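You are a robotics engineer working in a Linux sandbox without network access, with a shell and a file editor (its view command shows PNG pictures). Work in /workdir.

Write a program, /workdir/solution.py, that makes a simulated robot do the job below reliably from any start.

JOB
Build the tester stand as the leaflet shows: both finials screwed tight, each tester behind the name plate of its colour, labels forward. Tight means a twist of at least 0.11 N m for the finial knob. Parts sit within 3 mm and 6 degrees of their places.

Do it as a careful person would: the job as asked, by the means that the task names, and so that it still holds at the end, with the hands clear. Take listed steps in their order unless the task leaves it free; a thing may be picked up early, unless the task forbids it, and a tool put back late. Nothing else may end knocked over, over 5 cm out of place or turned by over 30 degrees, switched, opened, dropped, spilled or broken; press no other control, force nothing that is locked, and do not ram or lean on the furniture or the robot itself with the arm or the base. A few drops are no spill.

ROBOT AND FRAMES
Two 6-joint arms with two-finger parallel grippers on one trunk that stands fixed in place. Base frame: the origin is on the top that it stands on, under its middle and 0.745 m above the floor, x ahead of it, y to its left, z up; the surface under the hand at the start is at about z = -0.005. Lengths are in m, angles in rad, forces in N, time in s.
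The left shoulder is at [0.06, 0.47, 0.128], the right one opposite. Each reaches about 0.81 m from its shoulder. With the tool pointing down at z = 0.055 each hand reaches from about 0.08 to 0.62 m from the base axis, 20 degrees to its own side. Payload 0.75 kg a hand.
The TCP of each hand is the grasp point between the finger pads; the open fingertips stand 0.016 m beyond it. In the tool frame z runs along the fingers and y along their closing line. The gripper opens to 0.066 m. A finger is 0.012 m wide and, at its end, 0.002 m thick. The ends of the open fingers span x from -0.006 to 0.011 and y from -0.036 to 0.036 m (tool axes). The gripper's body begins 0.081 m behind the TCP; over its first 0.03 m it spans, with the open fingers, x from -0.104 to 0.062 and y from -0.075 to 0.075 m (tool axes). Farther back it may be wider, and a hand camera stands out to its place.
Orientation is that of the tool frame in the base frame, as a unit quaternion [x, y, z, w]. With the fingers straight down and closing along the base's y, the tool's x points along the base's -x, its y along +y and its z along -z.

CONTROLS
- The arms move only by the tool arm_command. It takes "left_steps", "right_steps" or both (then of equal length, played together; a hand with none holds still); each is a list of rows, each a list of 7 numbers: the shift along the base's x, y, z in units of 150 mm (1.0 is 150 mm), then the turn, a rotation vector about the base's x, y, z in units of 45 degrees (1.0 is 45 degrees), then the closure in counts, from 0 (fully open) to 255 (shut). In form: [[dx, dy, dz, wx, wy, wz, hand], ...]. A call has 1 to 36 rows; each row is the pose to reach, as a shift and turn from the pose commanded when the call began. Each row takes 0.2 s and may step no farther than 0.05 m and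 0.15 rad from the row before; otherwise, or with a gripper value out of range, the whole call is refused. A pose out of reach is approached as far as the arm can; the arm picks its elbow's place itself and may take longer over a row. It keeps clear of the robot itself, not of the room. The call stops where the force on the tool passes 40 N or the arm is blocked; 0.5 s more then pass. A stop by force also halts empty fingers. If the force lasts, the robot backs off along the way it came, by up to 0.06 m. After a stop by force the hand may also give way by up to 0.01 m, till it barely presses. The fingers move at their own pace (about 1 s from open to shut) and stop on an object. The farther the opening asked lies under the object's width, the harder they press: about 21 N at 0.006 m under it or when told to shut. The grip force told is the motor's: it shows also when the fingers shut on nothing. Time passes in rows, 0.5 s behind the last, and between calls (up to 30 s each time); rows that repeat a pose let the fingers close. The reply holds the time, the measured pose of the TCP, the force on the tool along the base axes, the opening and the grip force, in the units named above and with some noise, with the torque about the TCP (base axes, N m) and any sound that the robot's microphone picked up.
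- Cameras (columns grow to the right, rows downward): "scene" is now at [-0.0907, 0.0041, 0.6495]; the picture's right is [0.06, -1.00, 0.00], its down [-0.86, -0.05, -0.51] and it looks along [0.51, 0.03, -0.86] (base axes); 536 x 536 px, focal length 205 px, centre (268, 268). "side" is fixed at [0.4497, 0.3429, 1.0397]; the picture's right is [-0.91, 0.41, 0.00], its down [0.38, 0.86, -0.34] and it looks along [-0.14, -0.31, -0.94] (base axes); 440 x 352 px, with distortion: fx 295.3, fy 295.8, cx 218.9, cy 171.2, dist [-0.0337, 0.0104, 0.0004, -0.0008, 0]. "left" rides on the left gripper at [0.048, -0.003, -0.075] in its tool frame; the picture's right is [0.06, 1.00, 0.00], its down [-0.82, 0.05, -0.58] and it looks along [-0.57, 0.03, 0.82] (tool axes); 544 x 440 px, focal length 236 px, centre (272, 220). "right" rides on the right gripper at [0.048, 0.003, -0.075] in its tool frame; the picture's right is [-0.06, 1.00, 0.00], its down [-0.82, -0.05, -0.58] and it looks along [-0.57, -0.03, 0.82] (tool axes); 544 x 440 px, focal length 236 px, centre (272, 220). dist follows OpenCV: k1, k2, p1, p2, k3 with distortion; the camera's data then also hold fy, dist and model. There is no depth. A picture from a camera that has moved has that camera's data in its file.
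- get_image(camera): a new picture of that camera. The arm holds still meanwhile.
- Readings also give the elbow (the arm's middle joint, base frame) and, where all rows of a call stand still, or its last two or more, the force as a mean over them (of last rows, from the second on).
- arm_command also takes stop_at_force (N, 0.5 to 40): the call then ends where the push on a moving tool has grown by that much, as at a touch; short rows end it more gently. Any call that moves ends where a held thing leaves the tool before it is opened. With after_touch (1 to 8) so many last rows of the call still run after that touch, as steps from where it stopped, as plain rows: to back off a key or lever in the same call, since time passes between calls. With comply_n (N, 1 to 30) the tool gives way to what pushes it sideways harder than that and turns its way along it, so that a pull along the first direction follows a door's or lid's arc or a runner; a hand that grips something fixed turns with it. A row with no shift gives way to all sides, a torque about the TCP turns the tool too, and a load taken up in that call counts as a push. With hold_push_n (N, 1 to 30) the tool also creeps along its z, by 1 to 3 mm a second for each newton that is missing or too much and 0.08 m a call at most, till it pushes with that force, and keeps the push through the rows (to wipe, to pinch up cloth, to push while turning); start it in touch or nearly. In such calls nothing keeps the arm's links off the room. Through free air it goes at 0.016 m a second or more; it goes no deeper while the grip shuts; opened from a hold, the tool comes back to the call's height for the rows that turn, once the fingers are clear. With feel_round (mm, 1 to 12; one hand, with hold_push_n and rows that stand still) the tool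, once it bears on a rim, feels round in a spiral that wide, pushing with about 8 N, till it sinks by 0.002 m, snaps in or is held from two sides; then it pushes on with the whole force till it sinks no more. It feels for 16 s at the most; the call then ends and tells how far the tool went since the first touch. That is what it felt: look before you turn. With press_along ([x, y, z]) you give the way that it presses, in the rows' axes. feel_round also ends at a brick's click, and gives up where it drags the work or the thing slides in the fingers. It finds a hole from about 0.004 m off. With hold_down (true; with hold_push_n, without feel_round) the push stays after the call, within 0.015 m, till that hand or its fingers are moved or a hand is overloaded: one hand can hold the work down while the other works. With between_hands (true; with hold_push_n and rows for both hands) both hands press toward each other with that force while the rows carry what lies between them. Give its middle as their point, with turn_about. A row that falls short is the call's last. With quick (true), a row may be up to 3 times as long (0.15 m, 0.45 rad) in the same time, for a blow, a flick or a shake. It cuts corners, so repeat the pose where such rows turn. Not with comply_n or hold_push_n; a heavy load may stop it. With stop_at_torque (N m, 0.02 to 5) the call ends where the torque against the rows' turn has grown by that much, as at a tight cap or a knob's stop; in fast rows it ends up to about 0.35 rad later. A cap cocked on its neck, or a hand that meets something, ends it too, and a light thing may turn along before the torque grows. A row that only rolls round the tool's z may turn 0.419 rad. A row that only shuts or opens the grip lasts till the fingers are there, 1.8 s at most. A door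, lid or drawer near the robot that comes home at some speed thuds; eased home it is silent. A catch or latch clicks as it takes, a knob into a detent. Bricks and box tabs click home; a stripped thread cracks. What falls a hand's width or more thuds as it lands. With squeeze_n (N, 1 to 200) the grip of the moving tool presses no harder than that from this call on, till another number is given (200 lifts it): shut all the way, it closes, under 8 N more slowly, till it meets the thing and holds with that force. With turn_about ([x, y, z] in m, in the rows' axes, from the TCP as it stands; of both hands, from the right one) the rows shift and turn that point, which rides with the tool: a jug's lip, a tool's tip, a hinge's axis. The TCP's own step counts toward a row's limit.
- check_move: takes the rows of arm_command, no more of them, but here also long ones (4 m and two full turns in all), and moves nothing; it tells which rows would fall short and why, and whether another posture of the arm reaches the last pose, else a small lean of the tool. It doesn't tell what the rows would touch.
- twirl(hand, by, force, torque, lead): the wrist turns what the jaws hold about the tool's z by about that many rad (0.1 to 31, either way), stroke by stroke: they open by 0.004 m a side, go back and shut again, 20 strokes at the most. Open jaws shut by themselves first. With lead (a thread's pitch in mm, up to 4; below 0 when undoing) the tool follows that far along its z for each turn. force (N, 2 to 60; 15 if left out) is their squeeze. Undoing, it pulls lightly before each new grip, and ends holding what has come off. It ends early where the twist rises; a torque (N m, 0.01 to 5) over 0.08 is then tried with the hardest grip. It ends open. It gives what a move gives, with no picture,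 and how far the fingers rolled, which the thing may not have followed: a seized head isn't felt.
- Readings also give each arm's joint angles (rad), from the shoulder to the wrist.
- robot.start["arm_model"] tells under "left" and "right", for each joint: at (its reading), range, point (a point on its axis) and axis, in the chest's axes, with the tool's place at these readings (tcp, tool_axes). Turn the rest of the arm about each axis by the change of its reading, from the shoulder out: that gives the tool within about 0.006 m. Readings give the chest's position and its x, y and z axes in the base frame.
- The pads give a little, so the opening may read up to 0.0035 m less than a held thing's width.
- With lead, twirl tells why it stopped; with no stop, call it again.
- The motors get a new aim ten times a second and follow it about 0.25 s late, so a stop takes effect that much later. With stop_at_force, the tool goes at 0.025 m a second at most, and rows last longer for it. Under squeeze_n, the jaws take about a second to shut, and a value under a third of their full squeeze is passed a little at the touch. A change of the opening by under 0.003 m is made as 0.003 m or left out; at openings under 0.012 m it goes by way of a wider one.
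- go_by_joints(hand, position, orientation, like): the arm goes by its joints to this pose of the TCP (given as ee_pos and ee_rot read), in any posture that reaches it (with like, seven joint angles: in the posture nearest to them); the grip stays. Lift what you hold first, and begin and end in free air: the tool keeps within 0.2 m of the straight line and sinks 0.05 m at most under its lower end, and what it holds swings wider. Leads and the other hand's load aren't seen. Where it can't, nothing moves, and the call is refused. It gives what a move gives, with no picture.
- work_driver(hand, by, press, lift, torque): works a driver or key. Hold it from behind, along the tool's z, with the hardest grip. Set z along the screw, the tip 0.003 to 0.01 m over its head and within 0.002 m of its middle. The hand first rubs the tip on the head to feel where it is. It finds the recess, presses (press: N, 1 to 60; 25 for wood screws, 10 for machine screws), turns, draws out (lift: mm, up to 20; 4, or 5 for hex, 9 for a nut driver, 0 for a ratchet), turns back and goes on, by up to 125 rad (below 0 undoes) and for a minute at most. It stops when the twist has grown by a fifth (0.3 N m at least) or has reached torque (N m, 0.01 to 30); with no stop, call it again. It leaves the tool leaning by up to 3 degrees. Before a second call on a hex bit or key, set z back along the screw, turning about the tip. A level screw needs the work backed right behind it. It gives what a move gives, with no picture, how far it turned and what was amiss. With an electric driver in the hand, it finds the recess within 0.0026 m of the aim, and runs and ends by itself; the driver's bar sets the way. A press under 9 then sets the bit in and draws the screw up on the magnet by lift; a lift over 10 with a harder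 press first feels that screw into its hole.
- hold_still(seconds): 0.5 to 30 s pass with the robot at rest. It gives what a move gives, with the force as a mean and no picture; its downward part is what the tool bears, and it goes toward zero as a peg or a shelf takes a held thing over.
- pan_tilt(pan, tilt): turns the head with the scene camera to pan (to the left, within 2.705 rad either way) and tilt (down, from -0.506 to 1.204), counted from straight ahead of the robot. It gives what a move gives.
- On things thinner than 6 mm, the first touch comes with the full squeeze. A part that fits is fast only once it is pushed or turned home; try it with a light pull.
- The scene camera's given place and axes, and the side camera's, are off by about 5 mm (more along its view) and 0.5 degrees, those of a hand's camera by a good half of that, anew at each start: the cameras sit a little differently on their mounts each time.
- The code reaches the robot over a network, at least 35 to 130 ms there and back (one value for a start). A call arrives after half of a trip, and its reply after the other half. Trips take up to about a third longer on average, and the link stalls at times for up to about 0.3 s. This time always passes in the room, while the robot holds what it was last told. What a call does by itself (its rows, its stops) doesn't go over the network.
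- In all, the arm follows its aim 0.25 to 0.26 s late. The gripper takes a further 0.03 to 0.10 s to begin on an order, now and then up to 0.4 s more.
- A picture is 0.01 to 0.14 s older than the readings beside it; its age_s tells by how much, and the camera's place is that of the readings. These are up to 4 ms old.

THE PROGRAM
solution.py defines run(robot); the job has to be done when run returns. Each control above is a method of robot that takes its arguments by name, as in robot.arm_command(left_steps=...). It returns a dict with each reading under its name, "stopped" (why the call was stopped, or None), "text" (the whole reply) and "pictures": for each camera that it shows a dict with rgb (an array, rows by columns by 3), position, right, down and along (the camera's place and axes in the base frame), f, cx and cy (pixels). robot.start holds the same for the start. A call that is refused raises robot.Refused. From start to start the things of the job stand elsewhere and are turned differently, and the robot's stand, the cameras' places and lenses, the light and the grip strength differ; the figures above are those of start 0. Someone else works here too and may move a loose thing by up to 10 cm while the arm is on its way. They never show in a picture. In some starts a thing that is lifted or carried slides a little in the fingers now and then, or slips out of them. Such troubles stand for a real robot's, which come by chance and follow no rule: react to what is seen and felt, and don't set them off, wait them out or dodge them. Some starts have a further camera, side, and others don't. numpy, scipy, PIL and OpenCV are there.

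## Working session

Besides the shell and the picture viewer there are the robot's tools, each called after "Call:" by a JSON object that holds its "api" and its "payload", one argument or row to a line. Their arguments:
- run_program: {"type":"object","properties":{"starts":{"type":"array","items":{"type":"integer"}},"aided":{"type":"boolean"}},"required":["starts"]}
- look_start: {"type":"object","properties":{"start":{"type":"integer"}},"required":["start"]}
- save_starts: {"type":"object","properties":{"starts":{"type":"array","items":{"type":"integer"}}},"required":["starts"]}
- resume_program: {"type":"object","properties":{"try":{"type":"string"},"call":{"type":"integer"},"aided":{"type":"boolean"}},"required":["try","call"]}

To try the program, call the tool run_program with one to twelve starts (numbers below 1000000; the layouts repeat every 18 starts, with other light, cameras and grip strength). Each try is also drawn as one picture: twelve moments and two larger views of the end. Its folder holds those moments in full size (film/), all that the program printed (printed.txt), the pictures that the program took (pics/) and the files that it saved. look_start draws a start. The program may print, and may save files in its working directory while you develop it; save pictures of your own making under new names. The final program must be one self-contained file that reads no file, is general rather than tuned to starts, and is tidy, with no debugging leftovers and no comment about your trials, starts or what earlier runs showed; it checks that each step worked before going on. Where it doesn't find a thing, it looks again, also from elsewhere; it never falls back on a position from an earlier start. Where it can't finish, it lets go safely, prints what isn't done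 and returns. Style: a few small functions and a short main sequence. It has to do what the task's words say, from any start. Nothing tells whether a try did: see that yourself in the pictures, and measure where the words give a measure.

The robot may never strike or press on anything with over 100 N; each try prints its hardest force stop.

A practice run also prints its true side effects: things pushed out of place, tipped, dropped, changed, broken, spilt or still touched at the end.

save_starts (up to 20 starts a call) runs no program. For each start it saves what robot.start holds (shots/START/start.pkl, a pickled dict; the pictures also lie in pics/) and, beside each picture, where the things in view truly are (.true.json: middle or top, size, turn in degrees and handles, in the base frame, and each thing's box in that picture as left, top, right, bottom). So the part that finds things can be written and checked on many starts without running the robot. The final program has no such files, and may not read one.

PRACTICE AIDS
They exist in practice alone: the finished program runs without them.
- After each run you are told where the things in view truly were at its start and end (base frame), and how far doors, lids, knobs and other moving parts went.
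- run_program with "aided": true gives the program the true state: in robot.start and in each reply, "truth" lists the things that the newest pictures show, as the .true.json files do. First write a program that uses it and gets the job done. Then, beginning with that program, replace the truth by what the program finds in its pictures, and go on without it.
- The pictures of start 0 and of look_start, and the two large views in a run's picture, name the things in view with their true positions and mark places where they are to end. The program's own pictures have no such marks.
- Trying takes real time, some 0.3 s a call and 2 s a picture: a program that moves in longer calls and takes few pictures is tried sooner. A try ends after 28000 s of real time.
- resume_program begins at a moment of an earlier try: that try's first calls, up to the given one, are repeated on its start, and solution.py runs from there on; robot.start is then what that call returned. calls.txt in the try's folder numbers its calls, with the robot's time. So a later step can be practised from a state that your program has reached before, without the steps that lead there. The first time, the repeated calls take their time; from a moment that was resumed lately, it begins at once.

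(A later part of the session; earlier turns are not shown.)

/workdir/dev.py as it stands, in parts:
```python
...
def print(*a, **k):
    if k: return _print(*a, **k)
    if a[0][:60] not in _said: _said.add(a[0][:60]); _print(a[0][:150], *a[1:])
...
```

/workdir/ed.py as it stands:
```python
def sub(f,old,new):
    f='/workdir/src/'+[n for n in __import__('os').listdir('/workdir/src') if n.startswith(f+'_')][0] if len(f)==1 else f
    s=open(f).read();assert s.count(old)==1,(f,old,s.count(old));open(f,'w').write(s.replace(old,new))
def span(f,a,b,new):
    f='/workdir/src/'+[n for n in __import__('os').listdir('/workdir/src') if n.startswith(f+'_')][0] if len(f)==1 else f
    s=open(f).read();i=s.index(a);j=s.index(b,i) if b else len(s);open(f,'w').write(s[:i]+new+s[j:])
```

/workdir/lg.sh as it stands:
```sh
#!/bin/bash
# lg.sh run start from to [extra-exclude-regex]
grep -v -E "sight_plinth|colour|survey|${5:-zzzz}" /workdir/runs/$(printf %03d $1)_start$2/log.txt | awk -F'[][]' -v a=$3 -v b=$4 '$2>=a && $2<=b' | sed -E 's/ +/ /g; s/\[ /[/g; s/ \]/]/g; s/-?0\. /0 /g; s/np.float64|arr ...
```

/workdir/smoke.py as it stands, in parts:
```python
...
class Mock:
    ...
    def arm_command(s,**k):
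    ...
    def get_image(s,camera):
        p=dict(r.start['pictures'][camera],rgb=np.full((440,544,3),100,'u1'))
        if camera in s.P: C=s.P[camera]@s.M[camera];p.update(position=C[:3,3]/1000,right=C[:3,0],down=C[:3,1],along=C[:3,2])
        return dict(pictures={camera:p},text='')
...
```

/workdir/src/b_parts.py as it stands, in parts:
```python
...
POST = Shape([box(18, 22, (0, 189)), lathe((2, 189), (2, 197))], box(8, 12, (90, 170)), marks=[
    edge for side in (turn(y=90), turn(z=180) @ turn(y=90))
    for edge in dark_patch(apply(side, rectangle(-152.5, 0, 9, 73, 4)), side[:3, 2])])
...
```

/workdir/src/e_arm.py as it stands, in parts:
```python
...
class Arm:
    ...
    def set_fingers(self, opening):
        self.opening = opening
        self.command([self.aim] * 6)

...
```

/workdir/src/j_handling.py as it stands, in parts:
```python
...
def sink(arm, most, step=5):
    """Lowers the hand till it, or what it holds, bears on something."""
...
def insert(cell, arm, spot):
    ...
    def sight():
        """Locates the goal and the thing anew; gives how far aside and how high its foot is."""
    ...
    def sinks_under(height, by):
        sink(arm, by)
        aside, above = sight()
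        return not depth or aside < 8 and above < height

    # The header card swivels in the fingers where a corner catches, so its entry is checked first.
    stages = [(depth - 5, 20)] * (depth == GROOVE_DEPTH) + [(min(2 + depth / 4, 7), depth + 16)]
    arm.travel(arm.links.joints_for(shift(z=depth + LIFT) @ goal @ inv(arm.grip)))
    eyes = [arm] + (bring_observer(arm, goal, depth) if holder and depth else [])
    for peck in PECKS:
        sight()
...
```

```bash
cd /workdir && cat src/e_arm.py && cat resume.py && sed -n 205,222p runs/028_start62/calls.txt | cut -c1-150
```

```text
# ---------------------------------------------------------------- an arm

OPEN = 66.
TRAVEL_GAP = 25.
FRICTION_LEAD = np.array([5, 11, 7, 1, 1.5, 4]) * 1e-3  # how far each joint trails its aim, rad
USUAL_SAG = np.array([0, -9, -7, 0, -6, 0]) * 1e-3  # how far the aims lie off to bear the arm's weight
UP = np.array([0., 0., 1.])
CLEAR_SIGHT = np.array([-0.33, 0, 0.94])  # the camera's ray that passes the fingertips, tool axes


def camera_pose(picture):
    axes = Rotation.from_matrix(np.c_[picture["right"], picture["down"], picture["along"]])
    return twist(np.r_[np.multiply(picture["position"], 1000), axes.as_rotvec()])


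def hand_solids(tool, width):
    return [(FINGER, tool @ np.diag([1, side, 1, 1]) @ shift(y=width / 2)) for side in (1, -1)] + [(PALM, tool)]


class Arm:
    """Moves an arm by its true poses, making up for the give and friction of its joints."""

    def __init__(self, cell, side, sign):
        self.cell, self.side, self.sign = cell, side, sign
        self.links = Linkage((60, 470 * sign, 128))
        self.home = self.links.read_joints(shift(290, 420 * sign, 300) @ pointing(0, 5))
        self.mount = inv(self.reading) @ camera_pose(cell.readings["pictures"][side])
        self.aim, self.sag, self.lead = self.q + USUAL_SAG, USUAL_SAG, np.zeros(6)
        self.opening, self.load, self.grip, self.first_grip = OPEN, None, None, None
        self.white = np.full(3, 180, np.float32)

    @property
    def reading(self):
        place, quaternion = (self.cell.readings[self.side + name] for name in ("_ee_pos", "_ee_rot"))
        return twist(np.r_[np.multiply(place, 1000), Rotation.from_quat(quaternion).as_rotvec()])

    @property
    def q(self):
        return self.links.read_joints(self.reading)

    @property
    def pose(self):
        return self.links.true_pose(self.q)

    @property
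    def width(self):
        return 1000 * self.cell.readings[self.side + "_gripper_width"]

    @property
    def other(self):
        return self.cell.arms[self.sign > 0]

    def camera(self, q):
        return self.links.true_pose(q) @ self.mount @ twist(self.links.errors[-6:])

    def bearing(self, point):
        x, y, _ = point - self.links.shoulder
        return np.arctan2(y, x) / DEG

    def solids(self, q, width=None):
        """The fingers, the palm, the links and what the hand holds."""
        tool = self.links.true_pose(q)
        held = [(self.load.shape, tool @ self.grip)] if self.load else []
        upper, _, lower, *_ = self.links.chain(q + self.links.errors[:6])
        return hand_solids(tool, width or self.width) + [(LOWER_LINK, lower), (UPPER_LINK, upper)] + held

    def between(self, a, b, step):
        """Joint angles from a to b, at most `step` apart for the tool."""
        move = difference(self.links.read_pose(b), self.links.read_pose(a))
        count = int(np.ceil(max(norm(move[:3]) / step, norm(move[3:]) / 0.14, abs(b - a).max() / 0.2)))
        stops = np.linspace(a, b, count + 1)
        return [b] if count < 2 else [q for pair in zip(stops, stops[1:]) for q in self.between(*pair, step)]

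    def follow(self, path, step=40, rest=2):
        """Goes through a list of joint angles, then stands still for `rest` rows."""
        aims, last = [self.aim], self.q
        for q in path:
            moving = abs(q - last) > 2e-3
            self.lead, last = np.where(moving, FRICTION_LEAD * np.sign(q - last), self.lead), np.where(moving, q, last)
            aims += self.between(aims[-1], np.clip(q + self.lead + self.sag, *JOINT_RANGE), step)
        self.command(aims[1:] + aims[-1:] * rest)

    def command(self, aims, **options):
        """Sends joint angles as rows. Tells whether a rising torque ended them; any other stop is a trouble."""
        for chunk in np.array_split(aims, 1 + (len(aims) - 1) // 36):
            start = self.links.read_pose(self.aim)
            moves = [difference(self.links.read_pose(q), start) / np.repeat([150, 45 * DEG], 3) for q in chunk]
            rows = [move.tolist() + [round(255 * (1 - self.opening / OPEN))] for move in moves]
            reply = self.cell.call("arm_command", **{self.side + "_steps": rows}, **options)
            self.aim, stop = chunk[-1], reply["stopped"] or "out of reach" * ("out of reach" in reply["text"])
            if stop:
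                self.aim, self.sag, self.lead = self.q + USUAL_SAG, USUAL_SAG, np.zeros(6)
                if "torque" in stop:
                    return True
                raise Trouble(f"the {self.side} arm did not get there ({stop})")
        return False

    def set_fingers(self, opening):
        self.opening = opening
        self.command([self.aim] * 6)

    def still_holds(self):
        self.set_fingers(0)
        return self.width > 0.7

    def roll(self, to, **options):
        """Turns the last joint alone."""
        angles = np.linspace(self.aim[5], to, 2 + int(abs(to - self.aim[5]) / 0.14))[1:]
        return self.command([np.r_[self.aim[:5], angle] for angle in angles], **options)

    def trim(self):
        """Measures the sag; the arm has to be in free air."""
        self.sag = self.aim - self.lead - self.q

    def slide(self, pose, step=15, rest=2):
        """Moves the tool in a straight line."""
        start = self.pose
        move = difference(pose, start)
        shares = np.linspace(0, 1, 2 + int(norm(move[:3]) / step))[1:]
        self.follow([self.links.joints_for(moved(start, move * share)) for share in shares], rest=rest)

    def approach(self, pose, point=(0, 0, 0), way=UP, within=0.6):
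        """Comes down along `way` in ever shorter steps, till a point of the tool is where the pose puts it.

        The large joints stick when they reverse, so small misses are made up by leaning the tool.
        """
        pivot, wrist = pose @ shift(*point), [0, 0, -HAND_LENGTH]
        for wanted in (30, 17, 9, 4, 1.5, 0.5, 0, 0, 0):
            self.trim()
            miss = difference(self.pose @ shift(*point), pivot)
            left = miss[2] / way[2]
            if left < 1.3 and norm(miss[:2]) < within and abs(miss[5]) < 0.7 * within * DEG:
                return
            if wanted < 2 or left > wanted + 3:
                x, y, _ = apply(self.pose, wrist) - apply(pose, wrist) - way * max(left, 0)
                lean = np.array([0, 0, 0, -y, x, 0]) / (apply(pose, wrist)[2] - pivot[2, 3])
                leaning = moved(pivot, lean * (norm(lean) < 0.8 * DEG)) @ inv(shift(*point))
                self.slide(shift(*way * np.clip(left, 0, wanted) + UP * np.clip(left, -1.5, 0)) @ leaning, step=5)

    def route(self, goal):
        """A way to these joint angles that keeps clear of everything, grown from both of its ends."""
        start, others = self.q, self.cell.obstacles(self)
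        ends = [(q, self.cell.gap(self.solids(q), others, TRAVEL_GAP) - 2) for q in (start, goal)]

        def is_clear(a, b):
            for q in RNG.permutation(self.between(a, b, 20)):
                needed = min(TRAVEL_GAP - attempt / 30, *[gap + 60 * norm((q - end)[:3]) for end, gap in ends])
                if self.cell.gap(self.solids(q), others, needed) < needed:
                    return False
            return True

        outward, inward = trees = [[start]], [[goal]]
        pairs = [(outward[0], inward[0])]
        for attempt in range(450):
            for one, other in pairs:
                if is_clear(one[-1], other[-1]):
                    return one[1:] + other[::-1]
            tree, far, wild = trees[attempt % 2], trees[1 - attempt % 2], attempt >= 10
            path, pairs = tree[RNG.integers(len(tree)) if wild else -1], []
            q = path[-1] + (far[0][0] - path[-1]) * RNG.random(6) * (wild and RNG.random() < 0.3)
            hop = 45 * UP + wild * RNG.normal(size=3) * 50
            q = self.links.read_joints(shift(*hop) @ self.links.read_pose(q))
            if self.links.allows(q, 0.11) and is_clear(path[-1], q):
                tree.append(path + [q])
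                nearest = min(far, key=lambda other: norm((other[-1] - q) * [3, 3, 3, 1, 1, 0.3]))
                pairs = [(outward[-1], inward[-1]), (nearest, tree[-1]) if attempt % 2 else (tree[-1], nearest)]
        raise Trouble(f"no free way for the {self.side} arm")

    def travel(self, goal):
        stops = [self.q] + self.route(goal)
        path = stops[:1] + [q for pair in zip(stops, stops[1:]) for q in self.between(*pair, 35)]
        self.follow(path[1:-1] + [goal + (path[-2] - goal) * share for share in (0.4, 0.1, 0)], step=48)
        self.trim()
        # An unusual sag means that the robot's aim is not quite where it is thought to be.
        self.sag = USUAL_SAG + np.clip(0.75 * (self.sag - USUAL_SAG), -0.015, 0.015)
        self.aim = self.q + self.lead + self.sag

    def park(self):
        if abs(self.q - self.home).max() > 0.1:
            self.travel(self.home)

    def photograph(self):
        picture = self.cell.robot.get_image(camera=self.side)["pictures"][self.side]
        q = self.links.read_joints(camera_pose(picture) @ inv(self.mount))
        fingers = hand_solids(self.links.true_pose(q), self.width)[:2]
        view = View(picture, self.camera(q), fingers + self.other.solids(self.other.q)[:5])
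        view.arm, view.q = self, q
        return view

    def look_at(self, points, distance, swing=0., tilt=0., roll=0., avoid=(), face=None):
        """A picture of some points, from a free stand near the one given that shows most of them."""
        others, points = self.cell.obstacles(self), np.atleast_2d(points)
        target, self.opening = points.mean(0), OPEN
        for attempt in range(800):
            far, side, lean, spin = [distance, swing, tilt, roll] + RNG.normal(size=4) * [4, 4, 2, 4] * attempt ** 0.5
            tool = pointing(self.bearing(target) + side, lean, spin)
            q = self.links.joints_for(shift(*target - apply(tool, self.mount[:3, 3] + far * CLEAR_SIGHT)) @ tool, 0)
            if self.links.allows(q, 0.1) and lean < 55:
                eye, body = self.camera(q)[:3, 3], self.solids(q, OPEN)
                sights = points + 35 * unit(eye - points)
                hidden = np.any([shape.hides(apply(inv(pose), eye), apply(inv(pose), sights), 3)
                                 for shape, pose in others if shape is not UNEXPLORED], axis=0)
                hidden |= face is not None and abs(unit(eye - target) @ face) < 0.5
                if (hidden.mean() <= attempt / 400 and self.cell.gap(body, others, TRAVEL_GAP) >= TRAVEL_GAP
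                        and clearance(body, avoid, 45) >= 45):
                    self.travel(q)
                    return self.photograph()
        raise Trouble(f"the {self.side} camera cannot get a view")
# resume.py RUN START CALL [extra.py]: appends the logged state at CALL (a STATE point) to solution.py, for resume_program
import sys,pickle,base64,zlib
from tools import *
r=Run(sys.argv[1],sys.argv[2]);n=int(sys.argv[3]);st=[s for s in r.states if s[0]<=n][-1];print('state at',st[0],st[1])
if hasattr(r,'whites'): W=r.whites
else:
    W=[]
    for s in('left','right'):
        T=[(r.view(f['views'][0][0]),f['pose']) for f in r.fits if f['who']=='sight_plinth' and f['quality']>.55 and s in r.files[f['views'][0][0]]][:5]
        W.append(np.percentile(np.vstack([sample(v.rgb,v.project(apply(p,[grid((120,80),10)+[0,0,32]])))[0] for v,p in T]),60,axis=0).astype('f4'))
if int(sys.argv[1])>19: A=[a for a,_ in r.calls[n]['aims']]
else:
    A=[]
    for s,K in zip(('left','right'),r.links):
        C=K.read_pose(K.read_joints(eepose(r.start,s))+USUAL_SAG)
        for c in r.calls[:n]:
            w=c['args'].get(s+'_steps')
            if w: C=eepose(c['r'],s) if c['r']['stopped'] else moved(C,np.array(w[-1][:6])*np.repeat([150,np.pi/4],3))
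        A.append(K.read_joints(C))
L=lambda x:None if x is None else np.asarray(x).tolist()
D=dict(aims=[L(a) for a in A],errors=[L(e) for e in r.errors],mounts=[L(m) for m in r.mounts],whites=[L(w) for w in W],scenery=[(a,L(p)) for a,p in r.survey[1]],table=float(r.survey[0][0][2][2,3]),things=[(L(p),*x) for p,*x in st[2]])
open('solution.py','a').write('''
_R = %r
_ri = _Robot.__init__
def _r(s, r):
    _ri(s, r); p = dict(position=[0,0,0], right=[1,0,0], down=[0,1,0], along=[0,0,1])
    s.start = dict(r.hold_still(seconds=0.5), pictures=dict(left=p, right=p)); _L['st'] = r.get_image(camera='scene').get('truth')
_Robot.__init__ = _r
def survey(c):
    for a, e, m, w in zip(c.arms, _R['errors'], _R['mounts'], _R['whites']): a.links.errors, a.mount, a.white = np.array(e), np.array(m), np.array(w, 'f4')
    for a, q in zip(c.arms, _R['aims']): a.aim = np.array(q); a.trim()
    c.scenery, c.table = [(eval(a), np.array(p)) for a, p in _R['scenery']], _R['table']
    for t, (p, t.sunk, h, t.is_tight) in zip(c.things, _R['things']): t.pose, t.holder = None if p is None else np.array(p), None if h is None else c.things[h]
    log('SURVEY', c)
'''%D+(open(sys.argv[4]).read() if len(sys.argv)>4 else ''))
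205 459.8 s arm_command
206 461.0 s arm_command
207 462.2 s arm_command
208 463.6 s arm_command
209 465.1 s arm_command
210 466.5 s arm_command
211 467.9 s arm_command
212 469.3 s arm_command
213 470.5 s arm_command
214 470.6 s get_image
215 470.8 s get_image
216 473.3 s arm_command
217 473.4 s get_image
218 473.6 s get_image
219 475.4 s arm_command
220 480.4 s arm_command
221 487.1 s arm_command
222 490.1 s arm_command
```

```bash
cd /workdir && cp solution.py /tmp/sol_keep.py && cat > solution.py <<'E'
def run(robot):
    def show(tag):
        r = robot.get_image(camera='scene')
        print(tag, [(t.get('name'), t.get('middle') or t) for t in r['truth'] if 'post' in t['name'] or 'plinth' in t['name']])
    show('before')
    r = robot.arm_command(right_steps=[[0,0,0,0,0,0,round(255*(1-30/66))]]*6)
    print(r['right_gripper_width'], r['right_contact_force'])
    show('open')
    r = robot.arm_command(right_steps=[[0,0,0,0,0,0,255]]*6)
    show('closed')
    for i in range(4):
        r = robot.arm_command(right_steps=[[0,0,-5/150,0,0,0,255]]*3)
        print(r['right_ee_pos'], r['right_contact_force'])
    show('pushed')
E
```

```text
(no output)
```

Call:
{"api": "resume_program", "payload": {
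  "try": "028_start62",
  "call": 215,
  "aided": true
}}

```text
start 62: the program ran to its end; ended at 480 s after 10 calls; force stops 0; side effects: wj post is still touched; picture: runs/029_start62/film.png
truly, at the start (base frame, m): display plinth middle [0.34, 0.008, 0.01], turned -87.0 degrees; riser middle [0.386, 0.298, 0.026], turned -93.0 degrees; display post middle [0.459, -0.186, 0.097], turned -87.0 degrees; display post middle [0.467, -0.336, 0.097], turned -87.0 degrees; header card middle [0.458, 0.294, 0.034], turned -93.0 degrees; name plate middle [0.308, 0.23, 0.012], turned -93.0 degrees; tester middle [0.325, -0.308, 0.052], turned -52.0 degrees; name plate middle [0.244, 0.266, 0.012], turned -93.0 degrees; tester middle [0.384, -0.19, 0.052], turned -62.0 degrees; name plate middle [0.316, 0.374, 0.012], turned -93.0 degrees; tester middle [0.383, -0.353, 0.052], turned -37.0 degrees; name plate middle [0.249, 0.346, 0.012], turned -93.0 degrees; tester middle [0.388, -0.265, 0.052], turned -117.0 degrees; name plate middle [0.312, 0.302, 0.012], turned -93.0 degrees; tester middle [0.321, -0.228, 0.052], turned -102.0 degrees; blotter cup middle [0.571, -0.23, 0.009], turned -88.0 degrees
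truly, at the end (base frame, m): display plinth middle [0.209, -0.011, 0.01], turned -89.0 degrees; riser middle [0.234, -0.011, 0.037], turned -89.0 degrees; display post middle [0.282, -0.121, 0.099], turned 92.0 degrees; display post middle [0.276, 0.103, 0.099], turned 91.0 degrees; header card middle [0.458, 0.294, 0.034], turned -93.0 degrees; name plate middle [0.308, 0.23, 0.012], turned -93.0 degrees; tester middle [0.325, -0.308, 0.052], turned -52.0 degrees; name plate middle [0.244, 0.266, 0.012], turned -93.0 degrees; tester middle [0.384, -0.19, 0.052], turned -62.0 degrees; name plate middle [0.316, 0.374, 0.012], turned -93.0 degrees; tester middle [0.383, -0.353, 0.052], turned -37.0 degrees; name plate middle [0.249, 0.346, 0.012], turned -93.0 degrees; tester middle [0.388, -0.265, 0.052], turned -117.0 degrees; name plate middle [0.312, 0.302, 0.012], turned -93.0 degrees; tester middle [0.321, -0.228, 0.052], turned -102.0 degrees; blotter cup middle [0.571, -0.23, 0.009], turned -88.0 degrees
before [('display plinth', {'name': 'display plinth', 'centre': [0.209, -0.011, 0.01], 'size': [0.26, 0.176, 0.032], 'yaw': -89.0, 'tilt': 0, 'foot_top_z': [-0.006, 0.026]}), ('display post', {'name': 'display post', 'centre': [0.281, -0.123, 0.108], 'size': [0.018, 0.022, 0.197], 'yaw': 91.0, 'tilt': 2, 'foot_top_z': [0.009, 0.206]}), ('display post', {'name': 'display post', 'centre': [0.276, 0.103, 0.099], 'size': [0.018, 0.022, 0.197], 'yaw': 91.0, 'tilt': 0, 'foot_top_z': [0.0, 0.197]})]
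0.0304 [-0.4, -0.9, 1.2]
open [('display plinth', {'name': 'display plinth', 'centre': [0.209, -0.011, 0.01], 'size': [0.26, 0.176, 0.032], 'yaw': -89.0, 'tilt': 0, 'foot_top_z': [-0.006, 0.026]}), ('display post', {'name': 'display post', 'centre': [0.282, -0.121, 0.099], 'size': [0.018, 0.022, 0.197], 'yaw': 91.0, 'tilt': 0, 'foot_top_z': [0.0, 0.197]}), ('display post', {'name': 'display post', 'centre': [0.276, 0.103, 0.099], 'size': [0.018, 0.022, 0.197], 'yaw': 91.0, 'tilt': 0, 'foot_top_z': [0.0, 0.197]})]
closed [('display plinth', {'name': 'display plinth', 'centre': [0.209, -0.011, 0.01], 'size': [0.26, 0.176, 0.032], 'yaw': -89.0, 'tilt': 0, 'foot_top_z': [-0.006, 0.026]}), ('display post', {'name': 'display post', 'centre': [0.281, -0.121, 0.099], 'size': [0.018, 0.022, 0.197], 'yaw': 92.0, 'tilt': 0, 'foot_top_z': [0.0, 0.197]}), ('display post', {'name': 'display post', 'centre': [0.276, 0.103, 0.099], 'size': [0.018, 0.022, 0.197], 'yaw': 91.0, 'tilt': 0, 'foot_top_z': [0.0, 0.197]})]
[0.2763, -0.1252, 0.1629] [0.8, 4.3, 11.4]
[0.2767, -0.1251, 0.1627] [0.5, 3.2, 15.2]
[0.277, -0.1251, 0.1626] [0.8, 3.7, 19.8]
[0.277, -0.1247, 0.1623] [-0.6, 1.1, 25.5]
pushed [('display plinth', {'name': 'display plinth', 'centre': [0.209, -0.011, 0.01], 'size': [0.26, 0.176, 0.032], 'yaw': -89.0, 'tilt': 0, 'foot_top_z': [-0.006, 0.026]}), ('display post', {'name': 'display post', 'centre': [0.282, -0.121, 0.099], 'size': [0.018, 0.022, 0.197], 'yaw': 92.0, 'tilt': 0, 'foot_top_z': [0.0, 0.197]}), ('display post', {'name': 'display post', 'centre': [0.276, 0.103, 0.099], 'size': [0.018, 0.022, 0.197], 'yaw': 91.0, 'tilt': 0, 'foot_top_z': [0.0, 0.197]})]
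```

```bash
cd /workdir && cat > /tmp/e1.py <<'E'
from ed import *
sub('j','''        aside, above = sight()
        return not depth or aside < 8''','''        aside, above = sight()
        if thing.shape is POST and height <= above < depth - 6:  # it binds half way till the grip is eased
            arm.set_fingers(arm.width + 8)
            arm.set_fingers(0)
            sink(arm, by)
            arm.first_grip = inv(arm.pose) @ goal
            aside, above = sight()
        return not depth or aside < 8''')
E
PYTHONPATH=/workdir python3 /tmp/e1.py; ls runs/028_start64 runs/028_start64/film; ls runs/028_start64/pics | tail -12; cat t37.py; W=150 ./lg.sh 28 64 700 1300 "fit |sink|colour|hover|plan |at grip" | grep -E "tester|label|TROUB" | head -90
```

```text
runs/028_start64:
calls.txt
film
film.png
log.pkl
log.txt
pics
printed.txt
solution.py

runs/028_start64/film:
00_0s.png
01_55s.png
02_100s.png
03_223s.png
04_373s.png
05_524s.png
06_811s.png
07_1059s.png
08_1308s.png
09_1614s.png
10_1890s.png
11_2298s.png
974_right.json
974_right.png
975_left.json
975_left.png
978_right.json
978_right.png
989_left.json
989_left.png
990_right.json
990_right.png
991_left.json
991_left.png
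# t37.py run starts: believed final deviations from the seats (max point displacement) and true end state from the last truth
from tools import *
for k in sys.argv[2:]:
    r=Run(sys.argv[1],k);c=restored(r);out=[]
    for t in c.parts:
        if t.pose is None: out.append('--');continue
        off=inv(t.seat.pose)@t.pose;h=heading(off)
        off=off@turn(z=-h if t.shape in ROUND else -180*round(h/180))
        out.append('%.1f'%norm(apply(off,t.shape.points)-t.shape.points,axis=1).max())
    print(k,*out)
[848] label -1.0 5.6
[855] gripped blue tester 17.9 [-0.7 0.05 -0.77 0.01 0.26 0.34]
[862] label 0.0 15.6
[862] sight blue tester aside 2.8 above 37.4 [-1.94 -1.96 37.22 -0.86 -0.21 -0.08]
[877] label 2.0 14.3
[877] sight blue tester aside 1.4 above 1.2 [-1.08 0.85 0.41 -1.98 2.17 3.43]
[882] label 2.0 7.0
[920] label 3.0 9.4
[926] gripped purple tester 28.8 [-0.27 -1.08 0.21 -0.16 0.22 0.18]
[932] label -1.0 23.4
[932] sight purple tester aside 2.2 above 39.4 [-0.94 1.94 38.99 0.34 -1.7 -0.31]
[946] label 0.0 13.7
[946] sight purple tester aside 1.6 above -1.9 [0.95 1.26 -2.13 0.47 0.92 0.37]
[951] label 1.0 9.3
[955] label 3.0 6.8
[961] gripped amber tester 28.8 [0.66 0.45 1.08 0.15 -0.35 -0.17]
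[967] label -2.0 17.2
[967] sight amber tester aside 2.8 above 32.3 [-2.54 -0.99 31.7 0.22 -2.29 -1.64]
[979] label 1.0 17.9
[979] sight amber tester aside 0.9 above 13.9 [-0.1 0.91 13.23 -1.16 2.24 1.43]
[982] label 0.0 18.9
[982] sight amber tester aside 3.5 above 44.1 [1.43 3.22 43.94 -0.23 0.68 1.57]
[995] label -1.0 17.8
[995] sight amber tester aside 0.2 above 13.4 [0.24 0.03 12.88 -0.93 1.59 -1.33]
[998] label 1.0 19.3
[998] sight amber tester aside 2.0 above 41.9 [1.82 0.74 41.76 -0.36 0.14 -0.68]
[1008] label 0.0 18.1
[1008] sight amber tester aside 0.9 above 13.7 [0.92 -0.18 13.21 -1.05 1.68 -0.35]
[1011] label 0.0 19.2
[1011] sight amber tester aside 3.3 above 44.2 [3.31 0.07 44. -0.76 0.2 -0.59]
[1027] label 0.0 17.0
[1027] sight amber tester aside 1.4 above -1.5 [-1.41 0.04 -1.62 -0.5 0.32 0.]
[1032] label 0.0 8.5
[1035] label 0.0 6.0
[1042] gripped pink tester 28.5 [-0.2 0.64 0.19 -0.18 -0.35 -0.04]
[1050] label -1.0 16.7
[1050] sight pink tester aside 0.8 above 39.8 [-0.53 0.59 39.5 -0.96 0.47 -1.24]
[1063] label -1.0 14.7
[1063] sight pink tester aside 0.0 above -1.2 [0.02 0.02 -1.6 -0.33 1.39 -0.79]
[1068] label 0.0 9.1
[1071] label 2.0 6.9
[1079] gripped green tester 28.8 [0.19 0.46 -1.47 -0.59 -0.15 -0.03]
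[1085] label -3.0 18.7
[1085] sight green tester aside 1.6 above 37.9 [-0.29 -1.49 37.58 -0.68 -0.85 -2.62]
[1098] label 1.0 16.3
[1098] sight green tester aside 1.2 above 10.7 [1.15 -0.41 10.54 -0.58 0.45 0.98]
[1101] label 0.0 19.4
[1101] sight green tester aside 2.7 above 46.4 [2.65 0.11 46.38 0.02 -0.24 0.27]
[1114] label 0.0 15.8
[1114] sight green tester aside 2.0 above 12.1 [1.74 1.1 11.89 0.77 -0.12 -0.7]
[1117] label 0.0 18.3
[1117] sight green tester aside 2.7 above 48.4 [1.52 2.23 48.12 1.03 -0.07 -1.22]
[1130] label -1.0 16.0
[1130] sight green tester aside 0.5 above -1.6 [0.5 -0.08 -1.76 -0.08 0.63 -1.12]
[1135] label -1.0 8.8
[1170] label 2.0 8.1
[1170] label 2.0 9.3
[1170] label 4.0 5.7
[1170] label 2.0 4.3
[1170] label 1.0 3.7
```

```bash
cd /workdir && cat tools.py dev.py && cat src/c_vision.py && cat t21.py
```

```text
import glob,pickle,sys
exec(''.join(open(f).read() for f in sorted(glob.glob('/workdir/src/[a-y]_*.py'))))
np.set_printoptions(precision=2,suppress=True,linewidth=150)
def draw(view,items,scale=1,crop=None,flip=True):
    im=view.rgb[:,:,::-1].clip(0,255).astype('u1');im=cv2.resize(im,None,fx=scale,fy=scale,interpolation=cv2.INTER_CUBIC);allp=[]
    for k,(sh,po,*scr) in enumerate(items):
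        o=Outline(view,sh,po,po,scr[0] if scr else ())
        for u in o.pixels: cv2.circle(im,tuple(np.rint((u+.5)*scale-.5).astype(int).tolist()),1,[(0,0,255),(0,255,0),(255,255,0)][k%3],-1)
        allp.append(view.project(apply(po,sh.middle)))
    if crop:
        c=np.clip(allp[0]*scale,crop/2,np.array(im.shape[1::-1])-crop/2).astype(int);im=im[c[1]-crop//2:c[1]+crop//2,c[0]-crop//2:c[0]+crop//2]
    return np.ascontiguousarray(im[::-1,::-1] if flip else im)
def sheet(ims,cols,out='/workdir/v/a.png'):
    ims=[i for i in ims if i is not None];H=max(i.shape[0] for i in ims);W=max(i.shape[1] for i in ims)
    ims=[cv2.copyMakeBorder(i,0,H-i.shape[0],0,W-i.shape[1],0) for i in ims]
    while len(ims)%cols: ims.append(ims[0]*0)
    cv2.imwrite(out,np.vstack([np.hstack(ims[i:i+cols]) for i in range(0,len(ims),cols)]))
def campose(c):
    T=np.eye(4);T[:3,:3]=Rotation.from_matrix(np.c_[c['right'],c['down'],c['along']]).as_matrix();T[:3,3]=np.array(c['position'])*1000;return T
def eepose(r,s):
    T=np.eye(4);T[:3,:3]=Rotation.from_quat(r[s+'_ee_rot']).as_matrix();T[:3,3]=np.array(r[s+'_ee_pos'])*1000;return T
def tri(obs):
    A=np.zeros((3,3));b=np.zeros(3)
    for v,uv in obs:
        d=unit(v.pose[:3,:3]@np.r_[(np.array(uv)-v.centre)/v.focal,1]);M=np.eye(3)-np.outer(d,d);A+=M;b+=M@v.pose[:3,3]
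    return np.linalg.solve(A,b)
def onplane(v,uv,z):
    d=v.pose[:3,:3]@np.r_[(np.array(uv)-v.centre)/v.focal,1];return v.pose[:3,3]+d*(z-v.pose[2,3])/d[2]

import json,os
class Run:
    def __init__(s,n=None,k='*'):
        s.dir=sorted(glob.glob('/workdir/runs/*'))[-1] if n is None else glob.glob('/workdir/runs/%03d_start%s'%(int(n),k))[0]
        s.__dict__.update(pickle.load(open(s.dir+'/log.pkl','rb')));s.k=int(s.dir.split('start')[1]);s.cache={}
        fs=sorted((int(os.path.basename(f).split('_')[0]),f) for f in glob.glob(s.dir+'/pics/*.png'));ns=[i+1 for i,c in enumerate(s.calls) if c['name']=='get_image']
        s.files=dict(zip(ns[::-1],[f for _,f in fs][::-1]))
        s.links=[Linkage((60,y,128)) for y in(470,-470)]
        for l,e in zip(s.links,s.errors): l.errors=e
    def view(s,n,cal=False):
        e=[v for v in s.views if v['n']==n][0];f=s.files[n]
        v=View(dict(e['pic'],rgb=cv2.imread(f)[:,:,::-1]),e['pose'],[(eval(a),p) for a,p in e['screens']]);v.n=n;v.side=f.split('_')[-1][:-4]
        if v.side!='scene':
            i=v.side=='right';k=s.links[i];v.q=k.read_joints(campose(e['pic'])@inv(s.mounts[i]));v.tool=k.true_pose(v.q)
            if cal:
                p=v.tool@s.mounts[i]@twist(k.errors[-6:]);v.screens=[(a,p@inv(v.pose)@b) for a,b in v.screens];v.pose=p
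        return v
    def truth(s,n=None):
        return s.calls[n-1]['r']['truth'] if n else json.load(open(glob.glob(f'/workdir/shots/{s.k%18}/pics/*scene.true.json')[0]))['things']
    def showfit(s,i,scale=1,crop=None,nv=3):
        f=s.fits[i];out=[]
        for n,p in f['views'][:nv]:
            v=s.view(n);v.screens=[(a,p@inv(v.pose)@b) for a,b in v.screens];v.pose=p
            out.append(label(draw(v,[(eval(f['shape']),f['pose'],[(eval(a),b) for a,b in f['screens']])],scale,crop,v.side!='scene'),f"fit{i} pic{n} q{f['quality']:.2f}"))
        return out
    def pic(s,n,scale=1):
        f=s.files[n];im=cv2.imread(f)
        if 'scene' not in f and 'side' not in f: im=im[::-1,::-1]
        return label(cv2.resize(im,None,fx=scale,fy=scale,interpolation=cv2.INTER_AREA if scale<1 else cv2.INTER_CUBIC),f.split('/')[-1][:-4])
def label(im,t):
    im=np.ascontiguousarray(im);cv2.putText(im,str(t),(4,14),0,.45,(0,255,255),1);return im
def fake_cell(r):
    p=dict(position=[0,0,0],right=[1,0,0],down=[0,1,0],along=[0,0,1])
    class R: start=dict(r.start,pictures=dict(left=p,right=p))
    c=Cell(R)
    for a,e,m in zip(c.arms,r.errors,r.mounts): a.links.errors=e.copy();a.mount=m
    for a,w in zip(c.arms,getattr(r,'whites',())): a.white=w
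    return c
def surveyed(n,k):
    r=Run(n,k);c=fake_cell(r);S=[];V=[]
    for f in r.fits:
        if f['who']=='sight_plinth':
            m,p=f['views'][0];v=r.view(m);v.arm=c.arms[v.side=='right'];V.append(v)
            if f['count']>120 and f['quality']>.45:
                g=Fit(PLINTH,f['pose'],[v],spread(8,3.5),frame=v.pose);c.plinth.pose=shift(*g.pose[:3,3])@turn(z=heading(g.pose))
                S.append((v,inv(g.pose)@v.pose,np.linalg.cholesky(inv(9*inv(g.information)+np.diag(spread(.3,.06)**2))).T))
    calibrate(c,S)
    for v in V: v.correct(v.arm.camera(v.q))
    o=r.view(r.views[0]['n']);f=Fit(PLINTH,c.plinth.pose,[o],spread(8,.7),frame=o.pose);o.correct(c.plinth.pose@inv(f.pose)@o.pose)
    c.table=c.plinth.pose[2,3]
    return r,c,o,V
LINK=LOWER_LINK
for _f in('a','b'):
    if os.path.exists(f'/workdir/v/{_f}.png'): os.remove(f'/workdir/v/{_f}.png')

def furnished(n,k):
    r,c,o,V=surveyed(n,k)
    for sh,ar,re in((LEAFLET,(530,0),(120,150)),(MATS['left'],(330,270),(130,130)),(MATS['right'],(330,-290),(130,130))):
        f=find_large(sh,o,(*ar,c.table),re,range(-116,-63,2));g=Fit(sh,f.pose,V,spread([4,4,0],[0,0,1]),c.solids());c.scenery.append((sh,g.pose))
    return r,c,o,V
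def tpose(t): return shift(*np.r_[t['centre'][:2],t['foot_top_z'][0]]*1000)@turn(z=t['yaw'])
def log(*a): pass
def restored(r,things=None,scenery=None,n=None):
    c=fake_cell(r);c.readings=dict([k for k in r.calls[:n] if 'left_ee_pos' in k['r']][-1]['r'])
    c.scenery=[(eval(a),p) for a,p in scenery or r.scenery]
    for t,(nm,sh,p,*x) in zip(c.things,things or r.things):
        t.pose=p
        if x: t.sunk=x[0]
    c.table=c.plinth.pose[2,3]
    for a in c.arms: a.trim()
    return c
def zoom(r,n,p,half=30,size=280,items=()):
    """crop of picture n about world point p (half-width in mm)"""
    v=r.view(n);fs=[q for f in r.fits for m,q in f['views'] if m==n]
    if fs: v.correct(fs[-1])
    p=np.array(p,float);u=v.project(p[None])[0];s=size/2/(half*v.focal/apply(inv(v.pose),p)[2])
    if s<0 or not((u>0).all() and (u<v.size).all()): return None
    M=np.array([[-s,0,size/2+s*u[0]],[0,-s,size/2+s*u[1]]]);im=cv2.warpAffine(cv2.imread(r.files[n]),M,(size,size),flags=cv2.INTER_CUBIC)
    im=(255*(im/255.)**.75).astype('u1')
    for k,(sh,po) in enumerate(items):
        for w in Outline(v,sh,po,po,()).pixels: cv2.circle(im,tuple(np.rint(M@np.r_[w,1]).astype(int).tolist()),1,[(0,0,255),(0,255,0),(255,255,0)][k%3],-1)
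    return label(im,f'{r.k}:{n}')
def lastfit(r,n,shape): return [f for f in r.fits if f['n']<=n and f['shape']==shape][-1]['pose']
def fitviews(r,f):
    out=[]
    for n,p in f['views']:
        v=r.view(n);v.correct(p);out.append(v)
    return out,[(eval(a),b) for a,b in f['screens']]


# ================= practice-only logging
import pickle as _pk, time as _tm, traceback as _tb, sys as _sys
np.set_printoptions(precision=2, suppress=True, linewidth=170)
_L = dict(calls=[], views=[], fits=[], notes=[]); _T0 = _tm.process_time(); _W0 = _tm.time()
_logf = open('log.txt', 'w')
def _tp(t): return shift(*np.array(t['centre']) * 1000) @ turn(z=t['yaw'])
def log(*a):
    if a[0] == 'SURVEY':
        c = a[1]; _L['survey'] = ([(t.name, _name(t.shape), t.pose, t.sunk) for t in c.things], _sol(c.scenery), len(_L['calls']))
        a = ('SURVEY missing', [t.name for t in c.things if t.pose is None], 'finials', [(t.pose[:3, 3].round(), t.pose[2, 2].round()) for t in c.finials if t.pose is not None])
    if a[0] == 'STATE':
        c = a[1]; _L.setdefault('states', []).append((len(_L['calls']), a[2].name, [(t.pose, t.sunk, c.things.index(t.holder) if t.holder else None, t.is_tight) for t in c.things])); return
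    if a[0] in ('SEEN', 'HELD'):
        if a[1].shape in (FINIAL, PLINTH): return
        c = _L['cell']; T = _L['calls'][-1]['r'].get('truth')
        if not T: return
        _L['tp'] = ([t for t in T if t['name'] == 'display plinth'] + [_L.get('tp') or [t for t in _L['st'] if t['name'] == 'display plinth'][0]])[0]
        mine = inv(c.plinth.pose @ shift(z=16)) @ a[2] @ shift(*a[1].shape.middle)
        t = min(T, key=lambda t: norm((inv(_tp(_L['tp'])) @ _tp(t) - mine)[:3, 3])); true = inv(_tp(_L['tp'])) @ _tp(t)
        a = (a[0], a[1].name, '|', t['name'], true[:3, 3].round(1), 'tilt', t['tilt'], 'err', (mine - true)[:3, 3].round(1), 'yaw err %.1f' % heading(inv(true) @ mine))
    print(f"[{len(_L['calls'])}]", *a, file=_logf, flush=True)
def _name(sh):
    for k, v in globals().items():
        if v is sh: return k
    for k, v in MATS.items():
        if v is sh: return f"MATS['{k}']"
def _sol(l): return [(_name(s), p) for s, p in l if _name(s)]
class _Robot:
    def __init__(s, r): s._r = r; s.start = r.start; s.Refused = r.Refused
    def __getattr__(s, n):
        def f(**k):
            r = getattr(s._r, n)(**k)
            who = [fr.name for fr in _tb.extract_stack()[:-1] if fr.name not in ('call', 'run', '<module>', 'f', 'g')][-5:]
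            _L['calls'].append(dict(name=n, args=k, who=who, r={a: b for a, b in r.items() if a != 'pictures'},
                aims=[(a.aim, a.lead) for a in _L['cell'].arms] if 'cell' in _L else None))
            extra = [l for l in r['text'].split('\n') if l and not l.startswith(('time', 'left_', 'right_', 'chest', 'head', 'stops so far', 'stopped')) and 'joints allow' not in l]
            if n != 'get_image' and (extra or r.get('stopped')): log('REPLY', n, r.get('stopped'), extra)
            return r
        return f
_vi = View.__init__
def _v(s, picture, pose, screens=()):
    _vi(s, picture, pose, screens); s.n = len(_L['calls'])
    _L['views'].append(dict(n=s.n, pic={k: v for k, v in picture.items() if k != 'rgb'}, pose=pose, screens=_sol(screens)))
View.__init__ = _v
_fi = Fit.__init__
def _f(s, shape, guess, views, slack, screens=(), frame=None):
    _fi(s, shape, guess, views, slack, screens, frame)
    who = _sys._getframe(1).f_code.co_name
    _L['fits'].append(dict(n=len(_L['calls']), who=who, shape=_name(shape), guess=guess, views=[(v.n, v.pose) for v in views], slack=slack, screens=_sol(screens), frame=frame, pose=s.pose, quality=s.quality, count=s.count))
    if not who.startswith('<'): log('fit', len(_L['fits']) - 1, who, _name(shape), 'q %.2f n %d' % (s.quality, s.count), 'moved', difference(s.pose, guess) / spread(1, 1))
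Fit.__init__ = _f
_ci = Cell.__init__
def _c(s, robot): _ci(s, robot); _L['cell'] = s
Cell.__init__ = _c
_ti = Trouble.__init__
def _t(s, *a): _ti(s, *a); log('TROUBLE', *a, [fr.name for fr in _tb.extract_stack()[:-1]][-5:])
Trouble.__init__ = _t
_ts = take_stock
class _Enough(Exception): pass
def take_stock(cell):
    todo = [p for p in cell.parts if not p.is_done][:1]; _L.setdefault('progress', []).append([p.name for p in todo])
    if todo and _L['progress'][-4:] == [[todo[0].name]] * 4:
        print('DEV SKIPS ' + todo[0].name); log('TROUBLE skip', todo[0].name)
        if len(cell.parts) < 12 or todo[0] is cell.riser: raise _Enough()
        cell.parts = [p for p in cell.parts if todo[0] not in (p, p.base) and not (p is cell.header and todo[0] in cell.posts)]
    _ts(cell)
_print = print; _said = set()
def print(*a, **k):
    if k: return _print(*a, **k)
    if a[0][:60] not in _said: _said.add(a[0][:60]); _print(a[0][:150], *a[1:])
_run = run
def run(robot):
    _L['st'] = robot.start.get('truth')
    try: _run(_Robot(robot))
    except Exception as e: log(_tb.format_exc()); print('CRASH', repr(e))
    finally:
        c = _L.pop('cell'); _L['errors'] = [a.links.errors for a in c.arms]; _L['mounts'] = [a.mount for a in c.arms]; _L['whites'] = [a.white for a in c.arms]
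        _L['things'] = [(t.name, _name(t.shape), t.pose) for t in c.things]; _L['scenery'] = _sol(c.scenery)
        _L['start'] = {a: b for a, b in robot.start.items() if a != 'pictures'}
        _L['start']['pictures'] = {n: {k: v for k, v in p.items() if k != 'rgb'} for n, p in robot.start['pictures'].items()}
        log('END cpu %.0f wall %.0f sim %.0f pics %d' % (_tm.process_time() - _T0, _tm.time() - _W0, c.readings['time'], len(_L['views'])))
        _pk.dump(_L, open('log.pkl', 'wb'))

# ---------------------------------------------------------------- pictures

PIXEL_ERROR, MODEL_ERROR = 0.4, 0.3


class View:
    """A picture with its camera's pose and the parts of the robot that may be in the way."""

    def __init__(self, picture, pose, screens=()):
        self.pose, self.screens = pose, list(screens)
        self.focal, self.centre = picture["f"], np.array([picture["cx"], picture["cy"]]) - 0.5
        self.rgb = cv2.GaussianBlur(np.asarray(picture["rgb"], np.float32), (0, 0), 0.7)
        self.size = np.array(self.rgb.shape[1::-1])
        self.tone = np.log(self.rgb + 40)
        dx, dy = (cv2.Sobel(self.tone, -1, *order) / 8 for order in ((1, 0), (0, 1)))
        doubled = np.dstack([(dx * dx - dy * dy).sum(2), (2 * dx * dy).sum(2)])
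        doubled /= (dx * dx + dy * dy).sum(2, keepdims=True) + 0.035 ** 2
        self.edge_fields = {blur: cv2.GaussianBlur(doubled, (0, 0), blur) for blur in (0.7, 1.5, 3, 5)}

    def correct(self, pose):
        self.screens = [(shape, pose @ inv(self.pose) @ at) for shape, at in self.screens]
        self.pose = pose

    def project(self, points):
        local = (points - self.pose[:3, 3]) @ self.pose[:3, :3]
        return local[..., :2] / np.maximum(local[..., 2:], 1e-3) * self.focal + self.centre

    def sees(self, points, screens):
        """Which points lie in the picture and behind none of the (shape, pose) screens."""
        pixels = self.project(points)
        seen = ((pixels > 3) & (pixels < self.size - 4)).all(1)
        points = points + 2.5 * unit(self.pose[:3, 3] - points)
        for shape, pose in self.screens + list(screens):
            back = inv(pose)
            seen[seen] = ~shape.hides(apply(back, self.pose[:3, 3]), apply(back, points[seen]), 1.0)
        return seen

    def colours(self, points):
        """Hue, saturation and brightness at rows of points."""
        return cv2.split(cv2.cvtColor(sample(self.rgb, self.project(points)) / self.arm.white, cv2.COLOR_RGB2HSV))

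    def likeness(self, points, hue):
        """How well each row of points shows this hue, or black if it is None."""
        h, s, v = self.colours(points)
        if hue is None:
            return np.clip((0.4 - v) / 0.15, 0, 1).mean(1)
        is_warm = hue in (GOLD, HUES["amber"])  # wood comes close to these hues, but is duller
        vivid, width = ((s - 0.38) / 0.14, 16) if is_warm else (s / 0.3, 30)
        return (np.clip(vivid, 0, 1) * np.exp(-(((h - hue + 180) % 360 - 180) / width) ** 4)).mean(1)


def sample(image, pixels):
    return cv2.remap(image, pixels.astype(np.float32), None, cv2.INTER_LINEAR)


class Outline:
    """Points along the edges that a view shows of a shape, and how a twist in `frame` moves them."""

    def __init__(self, view, shape, pose, frame=None, screens=None, most=500):
        eye = apply(inv(pose), view.pose[:3, 3])
        a, b, one, other = shape.edges.transpose(1, 0, 2)
        facing = np.array([(unit(eye - a) * normal).sum(1) for normal in (one, other)])
        shown = (facing.prod(0) < 0) | (facing.min(0) > 0.2 * shape.is_mark) & (shape.is_mark | shape.is_sharp)
        a, along = a[shown], (b - a)[shown]
        ends = np.r_[0, np.cumsum(norm(unit(a - eye) - unit(a + along - eye), axis=1) * view.focal + 1e-6)]
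        places = np.interp(np.arange(1, ends[-1], max(2.5, ends[-1] / most)), ends, np.arange(len(ends)))
        edge = places.astype(int)
        points = a[edge] + along[edge] * (places - edge)[:, None]
        seen = ~shape.hides(eye, points, -0.2 - shape.sunk)
        if screens is not None:
            seen &= view.sees(apply(pose, points), screens)
        points, edge = points[seen], edge[seen]
        self.view, self.is_mark = view, shape.is_mark[shown][edge]
        self.points = apply(pose, points)
        self.pixels = view.project(self.points)
        self.tangent = unit(view.project(apply(pose, points + 0.01 * unit(along[edge]))) - self.pixels)
        self.normal = self.tangent[:, ::-1] * [-1, 1]
        if frame is not None:
            local = apply(inv(frame), self.points)
            self.motion = np.array([view.project(apply(frame @ twist(step), local)) - self.pixels
                                    for step in np.eye(6) * 1e-5]) / 1e-5

    def agreement(self, pixels, blur):
        """For each set of pixels, how many of the points lie there on an edge of their direction."""
        x, y = self.normal.T
        field = sample(self.view.edge_fields[blur], pixels)
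        return field.reshape(len(pixels), -1) @ np.c_[x * x - y * y, 2 * x * y].ravel().astype(np.float32)

    def measure(self, reach):
        """Per point: its motion across the edge and the offset of the picture's edge, in units of
        their error, and a weight. Errors along an outline are alike, so it counts for few points."""
        steps = np.arange(-reach - 0.5, reach + 0.6, 0.25)
        line = self.pixels[:, None] + self.normal[:, None] * steps[:, None]
        profile = sum(sample(self.view.tone, line + k * self.tangent[:, None]) for k in (-1, 0, 1)) / 3
        level = np.exp(profile)
        rise = (level[:, 4:] - level[:, :-4]) / level.mean(1, keepdims=True)
        strength = norm(rise, axis=2) * (~self.is_mark[:, None] | (rise.sum(2) > 0))
        steps = steps[2:-2]
        peak = (strength * np.exp(-0.5 * (steps / reach) ** 2)).argmax(1)
        top = strength[np.arange(len(peak)), peak]
        crest = np.maximum(strength - 0.6 * top[:, None], 1e-9) * (abs(steps - steps[peak, None]) < 1.3)
        weight = top ** 2 / (top ** 2 + 0.05 ** 2) * (abs(steps[peak]) < reach) * min(1, 20 / len(peak))
        error = np.hypot(PIXEL_ERROR, MODEL_ERROR * self.view.focal / norm(self.points - self.view.pose[:3, 3], axis=1))
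        return ((self.motion * self.normal).sum(2) / error).T, crest @ steps / crest.sum(1) / error, weight


class Fit:
    """The pose near a guess at which a shape's edges match the views.

    `slack` tells how far the guess may be off, along and about the axes of `frame`. `quality`
    is the share of the visible edges that the pictures bear out.
    """

    def __init__(self, shape, guess, views, slack, screens=(), frame=None):
        self.shape, self.guess, self.views, self.slack, self.screens = shape, guess, views, slack, screens
        self.frame = guess if frame is None else frame
        self.offset, self.information = np.zeros(6), np.zeros((6, 6))
        self.move(0)
        if self.count:
            self.search()
        for reach in (3, 2, 2):
            if self.count:
                self.refine(reach)
        self.quality = sum(o.agreement(o.pixels[None], 0.7)[0] for o in self.outlines) / (self.count + 10)

    def move(self, by):
        self.offset = self.offset + by
        frame = self.frame @ twist(self.offset)
        self.pose = frame @ inv(self.frame) @ self.guess
        outlines = [Outline(view, self.shape, self.pose, frame, self.screens) for view in self.views]
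        self.outlines = [outline for outline in outlines if len(outline.pixels)]
        self.count = sum(len(outline.pixels) for outline in self.outlines)

    def search(self):
        """Narrows a cloud of random twists down on ever less blurred edges."""
        blur = max(np.median(norm(o.motion.T * self.slack, axis=(0, 2))) for o in self.outlines) / 2
        mean, scatter = np.zeros(6), np.eye(6)
        for level in [b for b in (5, 5, 3, 3, 1.5) if b < blur] + [1.5, 0.7]:
            cloud = mean + RNG.normal(size=(1500 if level > 2 else 400, 6)) @ np.linalg.cholesky(scatter).T
            score = sum(o.agreement(o.pixels + np.tensordot(cloud * self.slack, o.motion, 1), level)
                        for o in self.outlines)
            best = cloud[np.argsort(-score * np.exp(-0.01 * (cloud ** 2).sum(1)))[:25]]
            mean, scatter = best[:8].mean(0), 1.5 * np.cov(best.T) + 1e-6 * np.eye(6)
        self.move(mean * self.slack)

    def refine(self, reach):
        motion, offset, weight = map(np.concatenate, zip(*[o.measure(reach) for o in self.outlines]))
        step = np.zeros(6)
        for _ in range(5):
            trust = weight / (1 + ((offset - motion @ step) / (0.6 * reach)) ** 2)
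            self.information = motion.T @ (motion * trust[:, None])
            step = np.linalg.solve(self.information + np.diag(self.slack ** -2.),
                                   motion.T @ (offset * trust) - self.offset / self.slack ** 2)
        self.move(step)



def grid(reach, step):
    """Level shifts out to a reach along x and y."""
    return np.array(list(product(*[np.arange(-far, far + 1, step) for far in np.broadcast_to(reach, 2)], [0.])))


def sweep(shape, poses, shifts, views, blur, most, screens=(), hues=()):
    """How well the views' edges bear out each pose (rows) after each shift (columns)."""
    middles = np.mean([apply(pose, shape.middle) for pose in poses], axis=0) + shifts
    shown = [(view, view.sees(middles, screens)) for view in views]
    shown = sorted(shown, key=lambda entry: -entry[1].mean() / norm(entry[0].pose[:3, 3] - middles.mean(0)))[:6]
    scores = np.zeros((len(poses), len(shifts)))
    for (view, seen), (score, pose) in product(shown, zip(scores, poses)):
        if seen.any():
            outline = Outline(view, shape, shift(*shifts[seen].mean(0)) @ pose, most=most)
            pixels = view.project(outline.points + (shifts[seen] - shifts[seen].mean(0))[:, None])
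            colour = np.prod([0.2 + view.likeness(apply(pose, shape.core) + shifts[seen, None], hue) for hue in hues], axis=0)
            score[seen] += colour * outline.agreement(pixels, blur) / len(outline.points)
    return scores / (1 + sum(seen for _, seen in shown))
import t20
from t20 import *
def read(d,span=70,lam=60,mix=.7,nv=9,cap=.2,off=.3,prior=0,fac=.5,zo=(20,57)):
    score=0*angles;zi=np.array([*zo,*range(27,52,3)])-10;inside=np.cos((angles[:,None]-angles)*DEG)>np.cos(span*DEG)
    tint=cv2.cvtColor(np.float32([[[HUES[d['col']],1,1]]]),cv2.COLOR_HSV2RGB)[0,0];w=(1-tint)/(1-tint).sum()-mix*tint/tint.sum()
    for v in d['vs'][:nv]:
        eye,facing=v['eye'],v['facing'];seen=v['seen'][:,zi];t=np.log(v['rgb'][:,zi]+40)@w
        wt=np.maximum(facing-fac,0)*norm(eye[:2])*1e4/norm(eye)**3
        rise=np.tanh(np.median(((np.roll(t,-2,0)-np.roll(t,2,0))*seen)[:,2:],1)/cap)*wt
        paler=((np.tanh((np.median(t[:,2:],1)[:,None]-t[:,:2])/cap)-off)*seen[:,:2]).mean(1)*(seen.mean(1)>.7)*wt
        score+=inside@paler+lam*(np.roll(rise,span)-np.roll(rise,-span))
    d['s']=score
    return angles[(score+prior*d['near']*np.exp(-(angles/15)**2)).argmax()]
t20.read=read
for off in(.2,.35,.5):
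  for lam in (30,60,120): rep(off=off,lam=lam)
e=rep(off=.3,lam=60,prior=.5);print([(d['tag'],x) for d,x in zip(D,e) if abs(x)>2.5])
print(np.percentile([d['s'].max()-d['s'][abs(angles-angles[d['s'].argmax()])>10].max() for d in D],[0,5,20,50,90]))
```

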